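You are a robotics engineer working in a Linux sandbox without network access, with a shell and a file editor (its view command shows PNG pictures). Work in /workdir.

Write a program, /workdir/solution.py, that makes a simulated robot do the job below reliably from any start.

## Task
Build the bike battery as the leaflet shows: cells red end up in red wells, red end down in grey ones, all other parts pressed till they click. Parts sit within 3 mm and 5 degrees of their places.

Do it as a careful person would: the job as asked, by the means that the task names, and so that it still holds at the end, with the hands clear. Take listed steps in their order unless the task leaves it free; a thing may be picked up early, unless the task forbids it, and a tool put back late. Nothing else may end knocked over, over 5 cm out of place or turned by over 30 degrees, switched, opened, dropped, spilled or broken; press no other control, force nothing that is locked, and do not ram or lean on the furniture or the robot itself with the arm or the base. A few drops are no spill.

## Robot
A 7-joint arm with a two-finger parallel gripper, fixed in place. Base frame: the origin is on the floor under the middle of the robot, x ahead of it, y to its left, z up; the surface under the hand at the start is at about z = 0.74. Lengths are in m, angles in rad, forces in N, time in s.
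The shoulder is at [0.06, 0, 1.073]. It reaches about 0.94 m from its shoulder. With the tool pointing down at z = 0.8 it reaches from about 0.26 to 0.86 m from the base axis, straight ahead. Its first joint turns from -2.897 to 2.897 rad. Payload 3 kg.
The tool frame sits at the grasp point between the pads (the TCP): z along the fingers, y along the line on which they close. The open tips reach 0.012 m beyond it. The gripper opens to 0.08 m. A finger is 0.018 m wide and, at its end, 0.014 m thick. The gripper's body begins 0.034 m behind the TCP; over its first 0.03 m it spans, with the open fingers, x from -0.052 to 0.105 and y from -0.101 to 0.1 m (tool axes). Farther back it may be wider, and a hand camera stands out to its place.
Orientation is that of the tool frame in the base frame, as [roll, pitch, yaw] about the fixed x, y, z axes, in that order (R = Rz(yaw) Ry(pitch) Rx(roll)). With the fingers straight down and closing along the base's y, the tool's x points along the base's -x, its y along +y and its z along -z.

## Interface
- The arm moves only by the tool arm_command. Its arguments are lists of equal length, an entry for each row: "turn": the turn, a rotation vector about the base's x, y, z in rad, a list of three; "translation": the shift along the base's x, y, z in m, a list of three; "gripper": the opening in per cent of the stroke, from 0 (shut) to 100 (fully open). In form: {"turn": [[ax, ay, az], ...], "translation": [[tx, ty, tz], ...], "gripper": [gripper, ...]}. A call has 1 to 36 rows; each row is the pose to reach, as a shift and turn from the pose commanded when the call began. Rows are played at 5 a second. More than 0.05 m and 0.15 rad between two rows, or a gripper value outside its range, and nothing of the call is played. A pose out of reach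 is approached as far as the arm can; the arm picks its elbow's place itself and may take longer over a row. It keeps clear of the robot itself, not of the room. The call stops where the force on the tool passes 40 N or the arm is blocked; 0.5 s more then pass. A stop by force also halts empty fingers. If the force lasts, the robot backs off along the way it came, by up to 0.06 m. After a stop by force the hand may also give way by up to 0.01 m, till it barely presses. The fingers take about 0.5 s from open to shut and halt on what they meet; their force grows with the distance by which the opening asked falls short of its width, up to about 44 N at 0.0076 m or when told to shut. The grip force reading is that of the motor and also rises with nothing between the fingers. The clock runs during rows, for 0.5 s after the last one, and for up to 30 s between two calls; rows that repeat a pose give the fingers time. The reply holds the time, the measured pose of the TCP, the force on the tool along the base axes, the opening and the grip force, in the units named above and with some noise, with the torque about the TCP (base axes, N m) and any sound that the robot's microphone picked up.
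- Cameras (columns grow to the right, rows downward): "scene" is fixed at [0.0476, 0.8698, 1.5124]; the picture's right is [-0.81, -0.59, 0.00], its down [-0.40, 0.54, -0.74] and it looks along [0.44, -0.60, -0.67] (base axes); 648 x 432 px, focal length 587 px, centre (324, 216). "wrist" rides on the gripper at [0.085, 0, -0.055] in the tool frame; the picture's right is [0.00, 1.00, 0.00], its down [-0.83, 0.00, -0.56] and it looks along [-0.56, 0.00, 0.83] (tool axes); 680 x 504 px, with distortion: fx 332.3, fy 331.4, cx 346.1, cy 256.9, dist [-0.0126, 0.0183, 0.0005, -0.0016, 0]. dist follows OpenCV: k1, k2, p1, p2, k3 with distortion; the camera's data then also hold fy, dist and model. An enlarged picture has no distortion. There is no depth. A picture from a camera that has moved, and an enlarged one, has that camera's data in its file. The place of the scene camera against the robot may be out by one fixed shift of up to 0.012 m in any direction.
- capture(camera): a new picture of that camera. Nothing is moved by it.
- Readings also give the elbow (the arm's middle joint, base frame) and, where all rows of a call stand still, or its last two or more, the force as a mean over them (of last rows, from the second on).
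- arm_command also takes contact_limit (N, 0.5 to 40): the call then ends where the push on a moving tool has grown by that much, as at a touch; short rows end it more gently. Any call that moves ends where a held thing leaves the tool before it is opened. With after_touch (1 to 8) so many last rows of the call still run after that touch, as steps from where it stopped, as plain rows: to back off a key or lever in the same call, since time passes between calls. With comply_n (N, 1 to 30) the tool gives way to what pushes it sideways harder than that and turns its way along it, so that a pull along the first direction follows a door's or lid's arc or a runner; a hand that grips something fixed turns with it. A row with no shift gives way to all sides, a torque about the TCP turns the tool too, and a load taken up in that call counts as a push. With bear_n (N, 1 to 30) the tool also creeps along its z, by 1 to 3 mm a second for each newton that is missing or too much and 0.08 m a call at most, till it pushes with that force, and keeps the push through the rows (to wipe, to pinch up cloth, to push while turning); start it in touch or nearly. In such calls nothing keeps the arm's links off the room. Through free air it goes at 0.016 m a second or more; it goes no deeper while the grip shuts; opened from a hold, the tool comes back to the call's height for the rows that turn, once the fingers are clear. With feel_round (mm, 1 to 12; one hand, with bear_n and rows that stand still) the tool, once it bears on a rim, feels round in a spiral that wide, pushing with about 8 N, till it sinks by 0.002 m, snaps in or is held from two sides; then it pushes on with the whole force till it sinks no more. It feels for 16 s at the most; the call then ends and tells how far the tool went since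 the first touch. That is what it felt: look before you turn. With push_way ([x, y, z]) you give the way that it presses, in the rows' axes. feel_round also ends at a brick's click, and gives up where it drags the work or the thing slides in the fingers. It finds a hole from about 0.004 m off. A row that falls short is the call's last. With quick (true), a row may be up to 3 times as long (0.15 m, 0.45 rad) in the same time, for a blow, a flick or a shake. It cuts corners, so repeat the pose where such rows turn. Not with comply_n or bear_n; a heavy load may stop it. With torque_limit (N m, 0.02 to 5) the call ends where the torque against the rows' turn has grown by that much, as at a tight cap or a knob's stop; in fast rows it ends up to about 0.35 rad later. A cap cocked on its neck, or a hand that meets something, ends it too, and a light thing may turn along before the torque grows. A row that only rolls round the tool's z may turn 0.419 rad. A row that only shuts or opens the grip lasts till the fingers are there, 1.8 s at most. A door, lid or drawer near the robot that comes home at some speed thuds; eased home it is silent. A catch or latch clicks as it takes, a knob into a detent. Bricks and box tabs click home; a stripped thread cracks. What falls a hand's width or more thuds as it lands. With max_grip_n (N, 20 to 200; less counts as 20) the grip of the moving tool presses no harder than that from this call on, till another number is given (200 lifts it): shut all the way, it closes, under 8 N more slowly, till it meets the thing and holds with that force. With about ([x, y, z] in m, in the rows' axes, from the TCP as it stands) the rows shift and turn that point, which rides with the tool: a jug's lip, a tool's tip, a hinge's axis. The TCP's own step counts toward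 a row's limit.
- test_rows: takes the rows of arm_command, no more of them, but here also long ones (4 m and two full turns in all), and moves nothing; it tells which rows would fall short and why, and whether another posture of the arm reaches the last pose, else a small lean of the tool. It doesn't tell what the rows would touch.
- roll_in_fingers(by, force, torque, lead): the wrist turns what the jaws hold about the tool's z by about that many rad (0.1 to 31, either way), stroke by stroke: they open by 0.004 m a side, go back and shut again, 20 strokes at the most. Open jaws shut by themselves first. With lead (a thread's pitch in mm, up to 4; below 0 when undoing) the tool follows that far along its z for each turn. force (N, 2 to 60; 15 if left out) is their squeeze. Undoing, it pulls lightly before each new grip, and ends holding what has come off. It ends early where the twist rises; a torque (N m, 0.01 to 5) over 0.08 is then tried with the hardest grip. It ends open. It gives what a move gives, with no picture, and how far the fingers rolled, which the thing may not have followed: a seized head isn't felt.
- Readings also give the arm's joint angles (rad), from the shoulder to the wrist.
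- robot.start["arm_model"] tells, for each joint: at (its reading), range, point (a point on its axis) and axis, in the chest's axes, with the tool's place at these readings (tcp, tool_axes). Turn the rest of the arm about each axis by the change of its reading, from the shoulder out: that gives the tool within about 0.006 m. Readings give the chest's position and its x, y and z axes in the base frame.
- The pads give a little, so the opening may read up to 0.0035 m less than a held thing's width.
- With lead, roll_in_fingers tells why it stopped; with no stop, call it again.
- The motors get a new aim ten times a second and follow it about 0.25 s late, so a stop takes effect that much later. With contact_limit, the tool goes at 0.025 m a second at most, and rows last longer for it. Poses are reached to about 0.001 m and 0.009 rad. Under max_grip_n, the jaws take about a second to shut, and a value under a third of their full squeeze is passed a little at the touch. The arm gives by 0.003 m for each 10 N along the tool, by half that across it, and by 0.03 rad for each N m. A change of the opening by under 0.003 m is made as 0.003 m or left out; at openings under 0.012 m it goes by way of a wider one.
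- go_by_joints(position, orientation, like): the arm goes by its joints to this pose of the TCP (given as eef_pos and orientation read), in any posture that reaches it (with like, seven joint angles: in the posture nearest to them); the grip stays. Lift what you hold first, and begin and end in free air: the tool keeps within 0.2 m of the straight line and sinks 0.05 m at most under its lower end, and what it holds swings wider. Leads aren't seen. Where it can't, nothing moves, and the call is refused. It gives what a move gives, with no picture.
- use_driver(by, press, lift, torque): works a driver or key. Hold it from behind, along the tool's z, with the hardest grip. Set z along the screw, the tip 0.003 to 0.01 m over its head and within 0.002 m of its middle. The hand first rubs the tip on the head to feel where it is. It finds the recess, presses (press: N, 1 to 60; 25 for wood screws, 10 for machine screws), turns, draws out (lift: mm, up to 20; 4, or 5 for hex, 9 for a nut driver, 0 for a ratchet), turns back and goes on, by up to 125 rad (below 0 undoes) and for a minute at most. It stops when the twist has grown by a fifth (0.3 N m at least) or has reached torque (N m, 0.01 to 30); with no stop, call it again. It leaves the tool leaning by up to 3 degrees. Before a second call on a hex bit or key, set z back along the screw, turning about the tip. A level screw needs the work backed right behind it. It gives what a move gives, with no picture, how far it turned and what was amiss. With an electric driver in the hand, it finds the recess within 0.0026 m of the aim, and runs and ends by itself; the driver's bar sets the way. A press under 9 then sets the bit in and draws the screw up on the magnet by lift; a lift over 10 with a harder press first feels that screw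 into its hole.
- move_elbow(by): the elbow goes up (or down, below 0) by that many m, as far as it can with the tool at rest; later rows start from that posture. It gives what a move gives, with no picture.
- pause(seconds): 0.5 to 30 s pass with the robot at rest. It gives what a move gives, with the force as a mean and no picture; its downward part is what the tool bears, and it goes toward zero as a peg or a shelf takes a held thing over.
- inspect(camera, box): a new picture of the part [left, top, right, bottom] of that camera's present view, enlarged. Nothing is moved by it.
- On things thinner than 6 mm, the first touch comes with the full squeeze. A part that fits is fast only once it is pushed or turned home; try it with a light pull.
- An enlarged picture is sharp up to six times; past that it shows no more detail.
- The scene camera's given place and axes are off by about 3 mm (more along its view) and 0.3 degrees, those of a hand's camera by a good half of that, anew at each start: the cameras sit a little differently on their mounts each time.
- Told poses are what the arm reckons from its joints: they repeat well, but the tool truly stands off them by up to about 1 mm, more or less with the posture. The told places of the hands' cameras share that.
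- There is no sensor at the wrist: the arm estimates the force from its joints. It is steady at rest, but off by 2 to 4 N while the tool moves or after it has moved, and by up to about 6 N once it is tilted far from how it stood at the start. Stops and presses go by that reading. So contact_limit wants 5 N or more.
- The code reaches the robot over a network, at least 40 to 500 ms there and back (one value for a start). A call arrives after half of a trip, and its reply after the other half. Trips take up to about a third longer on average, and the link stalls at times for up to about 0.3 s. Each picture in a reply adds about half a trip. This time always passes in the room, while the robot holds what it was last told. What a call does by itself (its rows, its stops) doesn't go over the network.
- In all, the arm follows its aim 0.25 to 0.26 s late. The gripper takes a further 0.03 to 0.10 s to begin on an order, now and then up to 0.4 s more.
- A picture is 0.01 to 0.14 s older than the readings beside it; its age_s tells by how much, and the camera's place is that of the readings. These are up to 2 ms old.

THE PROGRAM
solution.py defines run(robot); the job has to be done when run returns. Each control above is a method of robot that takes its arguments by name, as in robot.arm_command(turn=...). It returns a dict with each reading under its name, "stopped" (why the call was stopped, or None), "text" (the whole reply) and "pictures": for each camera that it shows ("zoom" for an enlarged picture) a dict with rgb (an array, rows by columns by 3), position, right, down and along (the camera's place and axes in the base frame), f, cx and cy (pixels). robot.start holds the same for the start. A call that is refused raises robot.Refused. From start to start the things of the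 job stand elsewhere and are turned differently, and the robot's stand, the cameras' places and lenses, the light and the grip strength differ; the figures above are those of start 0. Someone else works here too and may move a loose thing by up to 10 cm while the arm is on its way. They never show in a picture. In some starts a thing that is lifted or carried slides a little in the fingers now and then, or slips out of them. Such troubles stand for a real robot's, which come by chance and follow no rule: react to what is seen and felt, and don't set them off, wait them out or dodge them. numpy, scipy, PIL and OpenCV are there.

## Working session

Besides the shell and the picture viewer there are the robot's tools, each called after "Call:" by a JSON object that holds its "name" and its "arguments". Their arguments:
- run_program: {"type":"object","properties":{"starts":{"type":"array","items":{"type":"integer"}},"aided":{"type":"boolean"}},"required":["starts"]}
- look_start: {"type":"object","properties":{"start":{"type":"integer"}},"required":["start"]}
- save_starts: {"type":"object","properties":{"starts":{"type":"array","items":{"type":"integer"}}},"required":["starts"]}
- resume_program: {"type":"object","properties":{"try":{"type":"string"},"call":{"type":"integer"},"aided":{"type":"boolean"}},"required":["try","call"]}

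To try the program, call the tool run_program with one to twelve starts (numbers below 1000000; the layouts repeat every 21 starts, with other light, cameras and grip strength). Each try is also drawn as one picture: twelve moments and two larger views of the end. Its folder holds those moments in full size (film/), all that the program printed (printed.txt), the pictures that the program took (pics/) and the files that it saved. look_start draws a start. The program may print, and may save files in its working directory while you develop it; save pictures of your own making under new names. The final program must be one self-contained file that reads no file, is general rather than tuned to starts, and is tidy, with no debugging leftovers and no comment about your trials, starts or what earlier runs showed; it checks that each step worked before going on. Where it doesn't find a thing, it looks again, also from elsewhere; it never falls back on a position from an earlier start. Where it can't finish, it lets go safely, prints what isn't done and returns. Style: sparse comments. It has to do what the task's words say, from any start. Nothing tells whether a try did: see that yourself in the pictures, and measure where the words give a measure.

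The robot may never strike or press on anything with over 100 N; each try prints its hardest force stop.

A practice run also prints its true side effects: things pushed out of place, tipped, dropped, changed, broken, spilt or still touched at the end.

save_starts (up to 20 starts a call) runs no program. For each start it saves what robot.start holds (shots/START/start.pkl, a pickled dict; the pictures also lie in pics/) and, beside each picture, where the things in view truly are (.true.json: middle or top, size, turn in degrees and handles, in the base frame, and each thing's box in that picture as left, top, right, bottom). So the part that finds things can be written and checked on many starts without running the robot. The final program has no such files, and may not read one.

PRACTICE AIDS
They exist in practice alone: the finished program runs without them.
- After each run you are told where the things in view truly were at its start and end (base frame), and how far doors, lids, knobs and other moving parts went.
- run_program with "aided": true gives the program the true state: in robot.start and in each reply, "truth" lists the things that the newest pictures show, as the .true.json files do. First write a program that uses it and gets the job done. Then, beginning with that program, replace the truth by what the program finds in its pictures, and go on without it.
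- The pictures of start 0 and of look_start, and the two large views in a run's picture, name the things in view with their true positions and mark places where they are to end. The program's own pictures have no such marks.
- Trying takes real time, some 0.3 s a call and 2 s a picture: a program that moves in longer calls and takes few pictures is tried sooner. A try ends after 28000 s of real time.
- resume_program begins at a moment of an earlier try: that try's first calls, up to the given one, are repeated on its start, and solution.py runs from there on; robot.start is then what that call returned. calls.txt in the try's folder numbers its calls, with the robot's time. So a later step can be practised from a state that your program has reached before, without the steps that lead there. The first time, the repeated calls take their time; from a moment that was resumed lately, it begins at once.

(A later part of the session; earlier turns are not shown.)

Call:
{"name": "run_program", "arguments": {"starts": [29,30,31,32,33,34,35]}}

```text
start 29: the program ran to its end; ended at 824 s after 526 calls; force stops 0; side effects: none; picture: runs/027_start29/film.png
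truly, at the start (base frame, m): battery cell middle [0.052, 0.754, 0.772], turned -114.0 degrees; battery cell middle [0.131, 0.844, 0.772], turned -82.0 degrees; battery cell middle [0.175, 0.71, 0.776], turned 29.0 degrees; battery cell middle [0.209, 0.744, 0.776], turned 66.0 degrees; battery cell middle [0.115, 0.632, 0.772], turned -101.0 degrees; battery cell middle [0.243, 0.71, 0.776], turned 140.0 degrees; battery cell middle [0.243, 0.642, 0.776], turned 177.0 degrees; battery cell middle [0.277, 0.676, 0.776], turned -146.0 degrees; battery cell middle [0.278, 0.492, 0.749], turned 139.0 degrees; battery cell middle [0.311, 0.642, 0.776], turned -72.0 degrees; cell bridge middle [0.279, 0.436, 0.751], turned 107.0 degrees; cell bridge middle [0.617, 0.26, 0.751], turned -121.0 degrees; cell bridge middle [0.55, 0.193, 0.751], turned -163.0 degrees; cell bridge middle [0.579, 0.337, 0.751], turned 99.0 degrees; cell bridge middle [0.695, 0.23, 0.751], turned 149.0 degrees; control board middle [0.647, 0.404, 0.776], turned -40.0 degrees
truly, at the end (base frame, m): socket cap middle [0.359, 0.547, 0.763], turned 57.0 degrees; battery hood middle [0.431, 0.473, 0.808], turned 135.0 degrees; battery base middle [0.431, 0.473, 0.762], turned -45.0 degrees; parts holder middle [0.67, 0.384, 0.751], turned -40.0 degrees; cell holder middle [0.226, 0.693, 0.752], turned -45.0 degrees; leaflet middle [0.758, 0.646, 0.873], turned -56.0 degrees
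The battery is built.

start 30: the program ran to its end; ended at 721 s after 503 calls; force stops 0; side effects: none; picture: runs/027_start30/film.png
truly, at the start (base frame, m): battery cell middle [0.045, 0.524, 0.772], turned 30.0 degrees; battery cell middle [0.194, 0.76, 0.772], turned 146.0 degrees; battery cell middle [0.093, 0.63, 0.776], turned 30.0 degrees; battery cell middle [0.126, 0.665, 0.776], turned 67.0 degrees; battery cell middle [0.127, 0.597, 0.776], turned 104.0 degrees; battery cell middle [0.161, 0.632, 0.776], turned 141.0 degrees; battery cell middle [0.162, 0.564, 0.776], turned 178.0 degrees; battery cell middle [0.195, 0.599, 0.776], turned -145.0 degrees; battery cell middle [0.236, 0.409, 0.772], turned 73.0 degrees; battery cell middle [0.23, 0.565, 0.776], turned -71.0 degrees; cell bridge middle [0.571, 0.018, 0.751], turned 127.0 degrees; cell bridge middle [0.335, 0.265, 0.751], turned -109.0 degrees; cell bridge middle [0.547, 0.448, 0.751], turned 137.0 degrees; cell bridge middle [0.573, 0.144, 0.751], turned -24.0 degrees; cell bridge middle [0.669, 0.264, 0.751], turned 178.0 degrees; control board middle [0.587, 0.402, 0.776], turned -44.0 degrees
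truly, at the end (base frame, m): plug-in fuse middle [0.433, 0.331, 0.772], turned -46.0 degrees; battery hood middle [0.36, 0.404, 0.808], turned -45.0 degrees; battery base middle [0.36, 0.404, 0.762], turned -45.0 degrees; parts holder middle [0.608, 0.381, 0.751], turned -44.0 degrees; cell holder middle [0.144, 0.615, 0.752], turned -44.0 degrees; leaflet middle [0.651, 0.62, 0.873], turned -38.0 degrees
The battery is built.

start 31: the program ran to its end; ended at 724 s after 526 calls; force stops 0; side effects: none; picture: runs/027_start31/film.png
truly, at the start (base frame, m): battery cell middle [-0.005, 0.626, 0.772], turned -168.0 degrees; battery cell middle [0.156, 0.835, 0.772], turned -151.0 degrees; battery cell middle [0.072, 0.699, 0.776], turned 28.0 degrees; battery cell middle [0.107, 0.732, 0.776], turned 65.0 degrees; battery cell middle [0.106, 0.664, 0.776], turned 102.0 degrees; battery cell middle [0.14, 0.697, 0.776], turned 139.0 degrees; battery cell middle [0.139, 0.63, 0.776], turned 176.0 degrees; battery cell middle [0.174, 0.663, 0.776], turned -147.0 degrees; battery cell middle [0.233, 0.409, 0.772], turned 130.0 degrees; battery cell middle [0.207, 0.628, 0.776], turned -73.0 degrees; cell bridge middle [0.716, 0.284, 0.751], turned 179.0 degrees; cell bridge middle [0.422, 0.599, 0.751], turned -12.0 degrees; cell bridge middle [0.461, 0.212, 0.751], turned -173.0 degrees; cell bridge middle [0.686, 0.199, 0.751], turned 49.0 degrees; cell bridge middle [0.366, 0.299, 0.751], turned 110.0 degrees; control board middle [0.556, 0.525, 0.776], turned -42.0 degrees
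truly, at the end (base frame, m): plug-in fuse middle [0.433, 0.4, 0.773], turned -46.0 degrees; socket cap middle [0.288, 0.546, 0.763], turned -148.0 degrees; battery hood middle [0.36, 0.473, 0.808], turned 135.0 degrees; battery base middle [0.36, 0.473, 0.762], turned -45.0 degrees; parts holder middle [0.578, 0.505, 0.751], turned -42.0 degrees; cell holder middle [0.123, 0.681, 0.752], turned -46.0 degrees; leaflet middle [0.59, 0.771, 0.873], turned -57.0 degrees
The battery is built.

start 32: the program ran to its end; ended at 1051 s after 642 calls; force stops 0; side effects: none; picture: runs/027_start32/film.png
truly, at the start (base frame, m): battery cell middle [0.505, 0.689, 0.772], turned 124.0 degrees; battery cell middle [0.706, 0.612, 0.772], turned -77.0 degrees; battery cell middle [0.576, 0.578, 0.776], turned -16.0 degrees; battery cell middle [0.624, 0.578, 0.776], turned 21.0 degrees; battery cell middle [0.526, 0.481, 0.772], turned -35.0 degrees; battery cell middle [0.624, 0.53, 0.776], turned 95.0 degrees; battery cell middle [0.576, 0.482, 0.776], turned 132.0 degrees; battery cell middle [0.781, 0.46, 0.772], turned -172.0 degrees; battery cell middle [0.49, 0.378, 0.772], turned 147.0 degrees; battery cell middle [0.624, 0.434, 0.776], turned -117.0 degrees; cell bridge middle [0.686, -0.121, 0.751], turned 98.0 degrees; cell bridge middle [0.48, 0.248, 0.751], turned 133.0 degrees; cell bridge middle [0.713, 0.141, 0.751], turned 0.0 degrees; cell bridge middle [0.592, -0.045, 0.751], turned -164.0 degrees; cell bridge middle [0.826, -0.119, 0.751], turned -135.0 degrees; control board middle [0.727, 0.043, 0.776], turned -82.0 degrees
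truly, at the end (base frame, m): plug-in fuse middle [0.591, 0.127, 0.772], turned -91.0 degrees; battery hood middle [0.59, 0.23, 0.808], turned -90.0 degrees; battery base middle [0.59, 0.23, 0.762], turned -90.0 degrees; parts holder middle [0.732, 0.014, 0.751], turned -82.0 degrees; cell holder middle [0.6, 0.53, 0.752], turned -90.0 degrees; leaflet middle [0.957, 0.312, 0.873], turned -89.0 degrees
Setback: the cell slipped out of the fingers.
Setback: the bridge is not where it was.
Setback: the socket cap slipped out of the fingers.
The battery is built.

start 33: the program ran to its end; ended at 778 s after 550 calls; force stops 0; side effects: none; picture: runs/027_start33/film.png
truly, at the start (base frame, m): battery cell middle [0.454, 0.485, 0.772], turned 81.0 degrees; battery cell middle [0.662, 0.484, 0.772], turned -68.0 degrees; battery cell middle [0.528, 0.376, 0.776], turned -13.0 degrees; battery cell middle [0.576, 0.379, 0.776], turned 24.0 degrees; battery cell middle [0.431, 0.234, 0.772], turned -139.0 degrees; battery cell middle [0.579, 0.331, 0.776], turned 98.0 degrees; battery cell middle [0.533, 0.28, 0.776], turned 135.0 degrees; battery cell middle [0.581, 0.283, 0.776], turned 172.0 degrees; battery cell middle [0.401, 0.086, 0.772], turned 73.0 degrees; battery cell middle [0.584, 0.235, 0.776], turned -114.0 degrees; cell bridge middle [0.441, -0.276, 0.751], turned 74.0 degrees; cell bridge middle [0.699, 0.083, 0.751], turned -46.0 degrees; cell bridge middle [0.416, 0.012, 0.751], turned -131.0 degrees; cell bridge middle [0.653, -0.3, 0.751], turned -101.0 degrees; cell bridge middle [0.439, -0.38, 0.751], turned 134.0 degrees; control board middle [0.632, -0.151, 0.776], turned -80.0 degrees
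truly, at the end (base frame, m): socket cap middle [0.54, 0.133, 0.763], turned 166.0 degrees; battery hood middle [0.54, 0.03, 0.808], turned -90.0 degrees; battery base middle [0.54, 0.03, 0.762], turned -90.0 degrees; parts holder middle [0.637, -0.18, 0.751], turned -80.0 degrees; cell holder middle [0.555, 0.33, 0.752], turned -87.0 degrees; leaflet middle [0.903, -0.025, 0.873], turned -90.0 degrees
The battery is built.

start 34: the program ran to its end; ended at 1025 s after 568 calls; force stops 0; side effects: none; picture: runs/027_start34/film.png
truly, at the start (base frame, m): battery cell middle [0.669, -0.483, 0.772], turned -15.0 degrees; battery cell middle [0.474, -0.758, 0.772], turned 146.0 degrees; battery cell middle [0.528, -0.526, 0.776], turned -106.0 degrees; battery cell middle [0.528, -0.574, 0.776], turned -69.0 degrees; battery cell middle [0.385, -0.455, 0.772], turned -110.0 degrees; battery cell middle [0.48, -0.574, 0.776], turned 5.0 degrees; battery cell middle [0.432, -0.526, 0.776], turned 42.0 degrees; battery cell middle [0.432, -0.574, 0.776], turned 79.0 degrees; battery cell middle [0.209, -0.397, 0.772], turned -169.0 degrees; battery cell middle [0.384, -0.574, 0.776], turned 153.0 degrees; cell bridge middle [-0.249, -0.586, 0.751], turned 73.0 degrees; cell bridge middle [0.13, -0.667, 0.751], turned -50.0 degrees; cell bridge middle [-0.011, -0.46, 0.751], turned 87.0 degrees; cell bridge middle [-0.194, -0.528, 0.751], turned 79.0 degrees; cell bridge middle [-0.278, -0.42, 0.751], turned -166.0 degrees; control board middle [-0.017, -0.653, 0.776], turned -178.0 degrees
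truly, at the end (base frame, m): plug-in fuse middle [0.077, -0.54, 0.772], turned 180.0 degrees; battery hood middle [0.18, -0.54, 0.808], turned 0.0 degrees; battery base middle [0.18, -0.54, 0.762], turned -180.0 degrees; parts holder middle [-0.047, -0.654, 0.751], turned -178.0 degrees; cell holder middle [0.48, -0.55, 0.752], turned -180.0 degrees; leaflet middle [0.11, -0.902, 0.873], turned -178.0 degrees
  [139] stranger False
Setback: something has been moved.
  [163] stranger True
  [292] stranger False
Setback: something has been moved.
  [315] stranger True
The battery is built.

start 35: the program ran to its end; ended at 1115 s after 611 calls; force stops 1, the hardest at 40 N; side effects: none; picture: runs/027_start35/film.png
truly, at the start (base frame, m): battery cell middle [0.235, 0.806, 0.772], turned -63.0 degrees; battery cell middle [0.175, 0.778, 0.776], turned -8.0 degrees; battery cell middle [0.175, 0.71, 0.776], turned 29.0 degrees; battery cell middle [0.209, 0.744, 0.776], turned 66.0 degrees; battery cell middle [0.25, 0.5, 0.772], turned -72.0 degrees; battery cell middle [0.243, 0.71, 0.776], turned 140.0 degrees; battery cell middle [0.243, 0.642, 0.776], turned 177.0 degrees; battery cell middle [0.407, 0.725, 0.772], turned -138.0 degrees; battery cell middle [0.191, 0.609, 0.772], turned -25.0 degrees; battery cell middle [0.311, 0.642, 0.776], turned -72.0 degrees; cell bridge middle [0.486, 0.246, 0.751], turned -7.0 degrees; cell bridge middle [0.767, 0.41, 0.751], turned 129.0 degrees; cell bridge middle [0.79, 0.211, 0.751], turned -52.0 degrees; cell bridge middle [0.588, 0.304, 0.751], turned -148.0 degrees; cell bridge middle [0.704, 0.289, 0.751], turned 168.0 degrees; control board middle [0.64, 0.421, 0.776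], turned -45.0 degrees
truly, at the end (base frame, m): socket cap middle [0.359, 0.546, 0.763], turned -53.0 degrees; battery hood middle [0.431, 0.473, 0.808], turned 135.0 degrees; battery base middle [0.431, 0.473, 0.762], turned -45.0 degrees; cell holder middle [0.226, 0.693, 0.752], turned -45.0 degrees; leaflet middle [0.745, 0.675, 0.873], turned -49.0 degrees
Setback: the fuse was not gripped.
The battery is built.
```

```bash
cd /workdir && ls && wc -l src/* && cat build.sh && cat dev/lg.sh && ls runs | tail -15
```

```text
__pycache__
build.sh
dev
pics
runs
shots
solution.py
src
start0
v
    80 src/01_base.py
   316 src/02_vision.py
   188 src/03_body.py
   140 src/04_things.py
   124 src/05_arm.py
   126 src/06_world.py
   308 src/07_find.py
   341 src/08_plan.py
   543 src/09_job.py
  2166 total
#!/bin/sh
cd /workdir && cat src/0*.py "$@" > solution.py && python -m py_compile solution.py
#!/bin/sh
# run from to
awk -v a=$2 -v b=$3 '{ if (match($0,/\[[0-9]+\]/)) n=substr($0,RSTART+1,RLENGTH-2)+0; if (n>=a && n<=b) print }' /workdir/runs/$1/log.txt | grep -v "stops so far: [0-9]*, the hardest at [0-9]* N$" | grep -v "go_by_joints {} at.*| $" | sed 's/stops so far: [0-9]*, the hardest at [0-9]* N//; s/touch row.s line, as far along as the tool got/touch/; s/arm_command //' | cut -c1-${4:-190}
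023_start22
023_start23
023_start24
023_start26
023_start28
024_start26
025_start12
026_start28
027_start29
027_start30
027_start31
027_start32
027_start33
027_start34
027_start35
```

```bash
cd /workdir && cat src/09_job.py
```

```text
# ---------------------------------------------------------------- the job

SURVEY = [(-200, 400, 50, 400), (-200, 140, 50, 140), (-200, -140, 50, -140), (-200, -400, 50, -400),
          (140, -330, 20, -400), (100, -80, 0, -150), (100, 80, 0, 150), (140, 330, 20, 400)]
DETOURS = [(70, 0, -90), (-60, 70, -40), (30, -90, -70), (-20, 140, -90)]
CLOSE_UPS = [(-60, 0, (0, 80, -140)), (0, -30, (0, 0, -160)), (0, 0, (0, -100, -140)), (0, 0, (80, 100, -130)),
             (90, 0, (80, 0, -130)), (90, 25, (0, 0, -160)), (170, 0, (0, 100, -140)), (170, -30, (0, -50, -160))]
PARTS = ((CELL, 10), (BRIDGE, 5), (FUSE, 1), (CAP, 1), (BOARD, 1))


class Eyes:
    """Finds things and keeps the room's record of them true."""

    def __init__(self, room):
        self.room, self.arm = room, room.arm
        self.case = None
        self.gripped = np.eye(4)
        self.fresh = False
        self.detours = 0

    def first_look(self):
        room, arm = self.room, self.arm
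        scene = View(arm.robot.start["pictures"]["scene"])
        way = scene.on_level([scene.c], room.table)[0] - room.kin.shoulder
        foot = room.kin.shoulder * (1, 1, 0) + Z * room.table
        for aside, height in ((0, 0.42), (0.35, 0.42), (-0.35, 0.42), (0, 0.5), (0.7, 0.45), (-0.7, 0.45)):
            out = heading(np.arctan2(way[1], way[0]) + aside)
            room.travel(*room.viewpoint(foot + 0.33 * out + Z * height, foot + 0.6 * out, out))
            view = arm.capture()
            self.case = find_case(view, room.table)
            if self.case is not None:
                return view
        raise Trouble("the battery case was not found")

    def close_ups(self):
        room, views = self.room, []
        for yaw, tilt, offset in CLOSE_UPS:
            T = self.case @ shift(0, 0, 0.035) @ turn(Z * yaw * DEG) @ frame(Y, -Z) @ turn(Y * tilt * DEG) @ shift(np.array(offset) * MM)
            q = room.kin.solve(T)
            if q is not None and room.kin.strain(q) < 2 and room.arm_gaps(q, room.obstacles(), room.load())[0] > 0.01:
                room.travel(T, q)
                views.append(self.arm.zoom(apply(self.case, CASE.points), 0.01))
        return views

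    def tour(self, offset=(0, 0, 0)):
        views = []
        self.arm.opening = STROKE
        for x, y, to_x, to_y in SURVEY:
            eye, target = apply(self.case, np.array([np.add((x, y, 420), offset), (to_x, to_y, 0)]) * MM)
            self.room.travel(*self.room.viewpoint(eye, target, np.sign(to_x - x) * self.case[:3, 0]))
            views.append(self.arm.capture())
        return views

    def begin(self):
        room, arm = self.room, self.arm
        views = [self.first_look()]
        room.walls = [Boxes.spanning((230, 600, -330, 330, 0, 150), (300, 600, -330, 330, 0, 330),
                                     (-400, 300, -600, 600, 0, 100)).at(self.case)]
        close = self.close_ups()
        views += self.tour()
        arm.learning = False
        case, correction, share = calibrate([arm.corrected(v) for v in close + views], self.case)
        if share < 0.4:
            raise Trouble("the case could not be measured")
        self.case, arm.correction, room.table = case, correction, case[2, 3]
        room.things = [Thing(CASE, self.case)]
        self.survey(views)

    def survey(self, views=()):
        """Finds all loose things anew; looks again from elsewhere while some are missing."""
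        room, views = self.room, list(views) or self.tour()
        for last in (False, True):
            hull = Hull(views, self.case, *BENCH)
            known = [t for t in room.things if t.placed or t.kind is CASE]
            whole = True
            for kind, count in ((LEAFLET, 1), (COVER, 1), (TRAY, 1), (STAND, 1)) + PARTS:
                count -= sum(t.kind is kind for t in known)
                found = locate(hull, kind, count, known) if count else []
                if kind in FURNITURE:
                    found = found or [t for t in room.things if t.kind is kind]
                known += found
                whole &= len(found) == count
                if kind is COVER:
                    hull.look_past([(t.kind.solids, t.T) for t in known if t.kind in (LEAFLET, COVER) or t.placed])
            if whole or last:
                break
            self.detours += 1
            views += self.tour(DETOURS[self.detours % len(DETOURS)])
        room.things, self.fresh = known, True
        corners = cv2.convexHull(np.argwhere(hull.top)[:, ::-1].astype(np.int32))[:, 0]
        room.set_top(apply(hull.origin, np.c_[corners * hull.STEP, np.zeros(len(corners))]))
        room.walls = [Boxes.spanning((530, 700, -900, 900, -100, 1200), margin=10).at(self.case)]

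    def others(self, thing):
        return shapes([t for t in self.room.things if t is not self.room.held], thing.middle(), thing)

    def confirm(self, view, thing, reaches):
        """Fits a resting thing to one view."""
        kind, others = thing.kind, self.others(thing)
        yaw = 0 if kind.round and abs(thing.T[2, 2]) > 0.99 else 0.1
        slack = (0.005, 0.005, 0.0003, 0, 0, yaw) if thing.level else (0.003, 0.003, 0.002, 0.04, 0.04, 0.05)
        T, share = fit([view], kind.solids, thing.T, slack, np.array(reaches) * MM, others)
        like = likeness([view], kind, T, others)
        note('wide' if reaches[0] > 3 else 'close', thing, T, share, like, view)
        if not share + min(np.nan_to_num(like), 0.4 if self.fresh else 0.6) > (0.5 if self.fresh else 0.9):
            raise Trouble(f"the {kind.name} is not where it was")
        thing.T = T

    def audit(self, view, cell):
        """Makes sure that a cell stands in its well, and the right way up."""
        others = self.others(cell)
        T, share = fit([view], CELL.solids, cell.T, (0.001, 0.001, 0.0005, 0.02, 0.02, 0), np.array([3, 2, 1.2]) * MM, others)
        right, wrong = (np.nan_to_num(likeness([view], CELL, T @ turn(X * a), others)) for a in (0, np.pi))
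        note('audit', cell, T, share, right, view, wrong)
        if share < 0.3 or right <= wrong:
            raise Trouble("a cell does not stand in its well as it should")

    def turned_over(self, view, cap):
        """Tells the cap's open end by its dark hole, and corrects the record if it has the ends mixed up."""
        eye = unit(apply(inv(cap.T), view.T[:3, 3]) - CAP.middle)
        circle, end = np.array([heading(a) for a in np.arange(0, 6.2, 0.2)]), CAP.middle * (1 + np.sign(eye[2]))
        inner, ring = (np.median(view.at(view.project(apply(cap.T, end + r * MM * circle)))[:, 2]) for r in (3.5, 8.3))
        wrong = abs(eye[2]) > 0.25 and (inner < 0.8 * ring) == (eye[2] > 0)
        note('hole', round(eye[2], 2), round(inner / ring, 2), wrong)
        if wrong:
            cap.T = cap.T @ shift(2 * CAP.middle) @ turn(X * np.pi)
        return wrong

    def watch(self, view, near):
        """Makes sure that nothing has been put down round a place since the survey."""
        room = self.room
        ring = near * (1, 1, 0) + Z * room.table + np.array([r * heading(a) for r in np.arange(0, 0.17, 0.02) for a in np.arange(0, 6.2, 0.2)])
        known = room.obstacles()
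        if room.held:
            known = Boxes.join([known, room.held.kind.boxes.at(view.hand @ room.in_hand)])
        known.half = known.half + 5 * MM
        bare = view.free() * view.mask([ring[room.inland(ring) > 0.025]]) * (1 - view.mask(known.corners()))
        found = False
        for colour in ("red", "teal", "orange", "yellow", "blue", "green", "dark"):
            size = int((14 if colour == "dark" else 6) * MM * view.f[0] / max(view.depth(near), 0.1))
            found |= cv2.erode(bare * (view.score(colour) > 170), np.ones((size, size), np.uint8), borderValue=0).any()
        if found:
            note('stranger', self.fresh)
        if found and not self.fresh:
            raise Trouble("something has been moved")

    def in_hand(self, view):
        """Fits the held thing, which can slide and pivot between the pads."""
        room = self.room
        kind = room.held.kind
        others = shapes(room.things, view.hand[:3, 3], room.held)

        def tried(start, slack, reaches):
            T, share = fit([view], kind.solids, view.hand @ start, slack, np.array(reaches) * MM, others, view.hand)
            return share, inv(view.hand) @ T

        share, T = tried(self.gripped, (0.0004, 0.0003, 0.0004, 0.004, 0.006, 0.004), (2, 1.2, 0.8))
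        if share < 0.8:
            down = view.hand[2, :3] * (-1, 0, -1)
            starts = [shift(far * down) @ turn(Y * angle * DEG) @ self.gripped for far in (0, 0.004, 0.009) for angle in (0, -12, 12)]
            found = [tried(start, (0.002, 0.0003, 0.002, 0.004, 0.06, 0.004), (5, 3, 2, 1.2, 0.8)) for start in starts]
            better, slid = max(((s - 10 * apart(F, T)[0] - 0.3 * apart(F, T)[1], F) for s, F in found), key=lambda f: f[0])
            if better > max(share + 0.25, 0.55):
                note('slide', round(share, 2), round(better, 2), d6(slid, self.gripped))
                self.gripped = T = slid
        note('hand', room.held, T, share, likeness([view], kind, view.hand @ T, others), view)
        room.in_hand = T

    def case_in(self, view):
        """The case as it shows in one near view, which takes out the arm's error at this posture."""
        room, back = self.room, inv(self.case)
        fixed = [t for t in room.things if t.placed and t.kind in (BRIDGE, FUSE)]
        solids = LANDMARKS + [Solid(apply(back @ t.T, s.points), s.colour) for t in fixed for s in t.kind.solids if s.colour != "metal"]
        others = shapes([t for t in room.things if t not in fixed and t.kind is not CASE], self.case[:3, 3], room.held)
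        others.append((room.held.kind.solids, view.hand @ room.in_hand))
        T, share = fit([view], solids, self.case, (0.0005, 0.0005, 0.0004, 0, 0, 0.002), np.array([2.5, 1.5, 1, 0.8]) * MM, others)
        note('case', room.held, T, share, 0, view)
        return T if share > 0.3 else self.case


class Hands:
    """Takes things and puts them down."""

    def __init__(self, room, eyes, planner):
        self.room, self.arm, self.eyes, self.planner = room, room.arm, eyes, planner
        self.empty = 0.0
        self.target = np.eye(4)

    def reach(self, thing, hold):
        """Brings the open hand before a thing and looks at it closely."""
        room, arm = self.room, self.arm
        arm.opening, self.target = hold.opening, hold.tool
        before = hold.tool @ shift(0, 0, -BACK)
        above = shift(0, 0, max(0, -room.headroom(before))) @ before
        room.travel(above, room.kin.solve(above, hold.q))
        was, view = thing.T, arm.capture()
        self.eyes.confirm(view, thing, (6, 4, 3, 2))
        self.eyes.watch(view, thing.middle())
        hold.T, was = thing.T @ inv(was) @ hold.T, thing.T
        self.move(hold.tool @ shift(0, 0, -BACK))
        view = arm.zoom(apply(thing.T, thing.kind.points), 0.01)
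        self.eyes.confirm(view, thing, (3, 2, 1.2, 0.8))
        hold.T = thing.T @ inv(was) @ hold.T
        return view

    def move(self, T, step=0.03):
        self.arm.straight(T, step)
        self.feel()
        if self.arm.stopped:
            raise Trouble(f"the arm was stopped ({self.arm.stopped})")

    def lost(self):
        return self.room.held is not None and self.arm.width < self.empty

    def feel(self):
        if self.lost():
            raise Trouble(f"the {self.room.held.kind.name} slipped out of the fingers")

    def take(self, thing, hold):
        room, arm, tool = self.room, self.arm, hold.tool
        self.move(tool @ shift(0, 0, -0.028))
        arm.straight(tool, step=0.005, contact_limit=9)
        note('down', d6(arm.T, tool))
        if apart(arm.T, tool)[0] > (2.5 if arm.stopped else 6) * MM:
            arm.straight(tool @ shift(0, 0, -BACK))
            raise Trouble(f"the fingers did not get to the {thing.kind.name}")
        arm.settle(tool)
        soft = thing.kind is CAP
        arm.set_opening(hold.grip.least - 3.8 * MM if soft else 0, 3)
        note('grip', arm.width / MM, arm.reply["gripper_force"])
        if not max(arm.opening + MM, 0 if soft else hold.grip.least) < arm.width < hold.grip.width + 2 * MM:
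            arm.set_opening(hold.opening)
            arm.straight(tool @ shift(0, 0, -BACK))
            raise Trouble(f"the {thing.kind.name} was not gripped")
        room.held, room.in_hand = thing, inv(arm.T) @ hold.T
        room.in_hand[1, 3] = inv(hold.grip.T)[1, 3]
        self.empty = max(arm.opening + 0.9 * MM, 0 if soft else arm.width - 2.5 * MM)
        self.eyes.gripped, self.eyes.fresh = room.in_hand, False
        clear = (up for up in (0.045, 0.07, 0.1) if thing.kind.boxes.at(shift(0, 0, up) @ hold.T).gaps(room.obstacles()).min() > -2 * MM)
        self.move(shift(0, 0, next(clear, 0.045)) @ arm.aim, 0.012)
        self.check()

    def check(self):
        """Looks at the held thing."""
        room, arm = self.room, self.arm
        self.feel()
        self.eyes.in_hand(arm.zoom(apply(arm.T @ room.in_hand, room.held.kind.points), 0.012))

    def slid(self, hold):
        far, turned = apart(inv(self.room.in_hand), hold.grip.T)
        return far > 2.5 * MM or turned > 4 * DEG

    def release(self, opening):
        room, arm = self.room, self.arm
        room.held.T = arm.T @ room.in_hand
        room.held = None
        arm.set_opening(opening, 3)
        arm.straight(arm.aim @ shift(0, 0, -BACK), step=0.015)

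    def hover(self, hold, height):
        room, self.target = self.room, hold.tool
        above = shift(0, 0, height) @ hold.T @ inv(room.in_hand)
        room.travel(above, room.kin.solve(above, hold.q))

    def set_down(self, hold):
        room, arm, thing = self.room, self.arm, self.room.held
        tool = hold.T @ inv(room.in_hand)
        self.move(shift(0, 0, 0.007) @ tool)
        arm.straight(shift(0, 0, -0.005) @ tool, step=0.0015, contact_limit=5)
        self.release(hold.opening)
        thing.T = hold.fall @ shift(0, 0, hold.T[2, 3] - thing.T[2, 3]) @ thing.T
        thing.level = True

    def fit_in(self, hold, place, attempt):
        """Puts the held thing in its place. False if it is still in the hand; later attempts aim a little nearer or farther."""
        room, arm, eyes, thing = self.room, self.arm, self.eyes, self.room.held
        tool = eyes.case_in(arm.capture()) @ inv(eyes.case) @ hold.T @ inv(room.in_hand)
        tool = shift((0, 2, -2)[attempt % 3] * MM * unit(np.cross(tool[:3, 1], Z) + 1e-9 * X)) @ tool
        start = shift(0, 0, place.entry + 0.005) @ tool
        self.move(start, 0.015)
        arm.settle(start)
        clicks = arm.clicks
        if not self.lower(tool, place):
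            self.feel()
            self.move(shift(0, 0, place.lift) @ tool, 0.01)
            return False
        if thing.kind is not CELL:
            self.snap(clicks, tool)
            note('seated', d6(arm.T, tool), arm.force)
        self.release(hold.opening)
        thing.T = place.T
        if thing.kind is CELL:
            eyes.audit(arm.zoom(apply(thing.T, CELL.points), 0.005), thing)
        elif arm.clicks == clicks:
            self.press_on(thing)
        place.fill(thing)
        return True

    def lower(self, tool, place):
        """Goes down till the thing rests on something, and tells whether it is inside its seat."""
        arm = self.arm
        inside = tool[2, 3] + place.play
        arm.straight(shift(0, 0, -0.003) @ tool, step=0.003, contact_limit=7)
        note('touch', d6(arm.T, tool), arm.force)
        self.feel()
        if inside < arm.T[2, 3] < tool[2, 3] + place.entry + 0.003:
            arm.play([arm.aim] * 3, bear_n=10, feel_round=4, push_way=[0, 0, -1])
            arm.aim = arm.T
            arm.straight(shift(0, 0, tool[2, 3] - 0.003 - arm.T[2, 3]) @ arm.T, step=0.003, contact_limit=7)
            note('felt', d6(arm.T, tool), arm.force)
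        return arm.T[2, 3] < inside

    def press(self, clicks, floor):
        """Pushes straight down, harder and harder, till a click is heard. True if the part sank without one."""
        arm = self.arm
        touch, idle, sunk = arm.T, arm.force, 0
        for _ in range(18):
            height = arm.T[2, 3]
            if arm.clicks > clicks or height < floor or sunk > 1:
                break
            aside = touch[:2, 3] - arm.T[:2, 3] + (arm.force - idle)[:2] * 0.08 * MM
            if not arm.play([shift(*aside, -0.0022 if arm.force[2] < 33 else -0.006) @ arm.aim] * 3, loaded=True):
                break
            sunk = sunk + 1 if sunk and height - arm.T[2, 3] < 0.6 * MM else height - arm.T[2, 3] >= 0.6 * MM
            note('press', (arm.T[:3, 3] - touch[:3, 3]) / MM, arm.force, arm.clicks - clicks)
        arm.play([arm.T], loaded=True)
        arm.aim = arm.T
        return arm.clicks == clicks and arm.T[2, 3] >= floor and touch[2, 3] - arm.T[2, 3] > 0.8 * MM

    def snap(self, clicks, tool):
        """Presses a part home. A catch takes only a well centred part, so it is eased and shifted till it does."""
        arm = self.arm
        first = arm.T
        way = np.arctan2(*(tool - first)[1::-1, 3])
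        for angle in (0, 60, -60, 120, -120, 180):
            if not self.press(clicks, tool[2, 3] - 0.003):
                return
            aside = shift(0.9 * MM * heading(way + angle * DEG) + 0.5 * MM * Z) @ first
            arm.play([aside] * 2, loaded=True)
            arm.play([shift(aside[:3, 3] - arm.T[:3, 3] - MM * Z) @ aside] * 2, loaded=True)
            note('shifted', d6(arm.T, tool))
        self.press(clicks, tool[2, 3] - 0.003)

    def press_on(self, thing):
        """Presses a part home with the shut fingers."""
        room, arm = self.room, self.arm
        holds = self.planner.holds(twins(thing.kind, thing.T), PRESSES[thing.kind], [thing], sides=((0, 0),))
        hold = min(holds, key=lambda h: h.cost + (h.grip.cost if h.grip else 0))
        if hold.grip is None:
            raise Trouble(f"the {thing.kind.name} cannot be pressed")
        arm.opening = 0
        above = shift(0, 0, 0.025) @ hold.tool
        room.travel(above, room.kin.solve(above, hold.q))
        arm.settle(above)
        clicks = arm.clicks
        arm.straight(shift(0, 0, -0.003) @ hold.tool, step=0.003, contact_limit=7)
        self.snap(clicks, hold.tool)
        arm.straight(above)
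        if arm.clicks == clicks:
            raise Trouble(f"the {thing.kind.name} did not click")

    def slide(self, thing, here, there):
        """Draws a lying thing over the table with the fingertips."""
        arm = self.arm
        way = there.T @ inv(here.T)
        self.reach(thing, here)
        self.move(shift(0, 0, 0.012) @ here.tool)
        arm.straight(shift(0, 0, -0.006) @ here.tool, step=0.002, contact_limit=5)
        start = arm.T
        arm.straight(way @ start, step=0.005, bear_n=5, push_way=[0, 0, -1])
        thing.T = arm.T @ inv(start) @ thing.T
        arm.aim = arm.T
        self.move(shift(0, 0, 0.04) @ arm.T)
        self.eyes.confirm(arm.capture(), thing, (14, 10, 6, 4, 3, 2))

    def let_go(self):
        """Lifts the hand out from between the things, and sets down what it holds on a free spot."""
        room, arm = self.room, self.arm
        if self.lost():
            room.held = None
        arm.aim = arm.T
        if room.held is None and arm.opening < arm.width - MM:
            arm.set_opening(arm.width + 0.008)
        arm.straight(shift(0, 0, np.clip(0.03 - room.headroom(arm.T), 0.01, 0.12)) @ arm.T, step=0.015)
        if room.held:
            self.check()
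            hold = self.planner.aside(room.held, Grip(inv(room.in_hand), arm.width))
            if hold is None:
                raise Trouble(f"there is no room to put down the {room.held.kind.name}")
            self.hover(hold, 0.03)
            self.set_down(hold)


class Job:
    def __init__(self, robot):
        self.arm = Arm(robot)
        self.room = Room(self.arm)
        self.planner = Planner(self.room)
        self.eyes = Eyes(self.room)
        self.hands = Hands(self.room, self.eyes, self.planner)
        self.setbacks = (Trouble, robot.Refused)
        self.places = []

    def candidates(self, place):
        """The parts that could fill a place, the handiest first. Cells are turned over only if there are no others."""
        loose = [t for t in self.room.things if t.kind is place.kind and not t.placed]
        right = [t for t in loose if place.kind is not CELL or facing(t, place) >= 0]
        return sorted(right or loose, key=lambda t: (-facing(t, place), np.linalg.norm(t.middle() - place.T[:3, 3])))

    def park(self, thing):
        """Takes a thing out of the way, ready for its own place."""
        empty = [p for p in self.places if p.kind is thing.kind and p.thing is None]
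        return self.shift_thing(thing, max(empty, key=lambda p: facing(thing, p)), park=True)

    def dislodge(self, thing):
        """Gets a thing out of a spot where none of its usual grips has room."""
        if thing.kind is COVER:
            cost, here, there = self.planner.drag(thing)
            if here:
                note('plan', 'drag', cost, here, there)
                self.hands.slide(thing, here, there)
        else:
            here = self.planner.snatch(thing)
            if here:
                note('plan', 'snatch', here.cost, here, here)
                self.hands.reach(thing, here)
                self.hands.take(thing, here)
                self.recover()
        return here is not None

    def make_way(self, thing):
        return self.park(thing) or self.dislodge(thing)

    def advance(self, place):
        """One move that brings a place nearer to being filled: of its part, or of a thing in the way."""
        things, self.planner.reserved = self.candidates(place), []
        if not things:
            for cover in [t for t in self.room.things if t.kind is COVER and self.eyes.fresh]:
                self.planner.reserved = [cover.boxes()]
                self.make_way(cover)
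            raise Trouble(f"{place.name} was not found")
        strays = self.planner.lying_in(place)
        if len(strays) > 1 or strays and strays[0] not in things:
            if any(self.park(stray) for stray in strays):
                return
        elif any(self.shift_thing(thing, place) for thing in strays or things):
            return
        for thing in strays or things:
            if any(self.make_way(other) for other in self.planner.blockers(thing, place)):
                return
        if not any(self.dislodge(thing) for thing in strays or things):
            raise Trouble(f"no way was found to put {place.name} in its place")

    def shift_thing(self, thing, place, park=False):
        """Takes a thing to its place or to where it can be gripped better. False if there is no way to."""
        hands = self.hands
        cost, here, there = self.planner.move(thing, place, park=park)
        if not np.isfinite(cost):
            return False
        note('plan', place.name, cost, here, there)
        view = hands.reach(thing, here)
        if thing.kind is CAP and self.eyes.turned_over(view, thing):
            return True
        hands.take(thing, here)
        misses = 0
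        for _ in range(8):
            if hands.slid(there) or there.home and misses == 4:
                grip = Grip(inv(self.room.in_hand), there.grip.width, 0, there.grip.fits)
                cost, _, there = self.planner.move(thing, place, grip, park or misses == 4)
                if not np.isfinite(cost):
                    break
                note('plan', 'again', cost, there, there)
            hands.hover(there, place.lift if there.home else 0.03)
            hands.check()
            if hands.slid(there):
                continue
            if not there.home:
                hands.set_down(there)
                return True
            if hands.fit_in(there, place, misses):
                return True
            misses += 1
        raise Trouble(f"the {thing.kind.name} could not be put down")

    def retry(self, action):
        for attempt in range(3):
            try:
                return action()
            except self.setbacks as trouble:
                print(f"Setback: {trouble}.")
                if attempt == 2:
                    raise

    def recover(self):
        """Frees the hand and looks at everything again. A cell that stands rightly in a well may stay there."""
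        self.hands.let_go()
        self.eyes.survey()
        for place in (p for p in self.places if p.kind is CELL and p.thing is None):
            for cell in self.candidates(place):
                if facing(cell, place) > 0 and np.linalg.norm(cell.middle() - place.T[:3, 3]) < 5 * MM:
                    place.fill(cell)

    def fill(self, place):
        setbacks = 0
        for _ in range(20):
            checkpoint(self)
            try:
                if place.thing is None:
                    self.advance(place)
            except self.setbacks as trouble:
                print(f"Setback: {trouble}.")
                setbacks += 1
                if setbacks > 6:
                    break
                self.planner.failed.append(self.hands.target)
                self.retry(self.recover)
            if place.thing:
                return
        raise Trouble(f"{place.name} could not be put in its place")

    def work(self):
        if not self.places:
            self.retry(self.eyes.begin)
            self.places = places(self.eyes.case)
        for place in self.places:
            self.fill(place)

    def finish(self):
        try:
            self.retry(self.hands.let_go)
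        except self.setbacks:
            print("The hand could not be got clear.")
        left = [p.name for p in self.places if p.thing is None] if self.places else ["everything"]
        print("Not done: " + "; ".join(left) + "." if left else "The battery is built.")


def run(robot):
    job = Job(robot)
    try:
        job.work()
    except Exception as error:
        print(f"Stopped: {error}.")
    job.finish()
```

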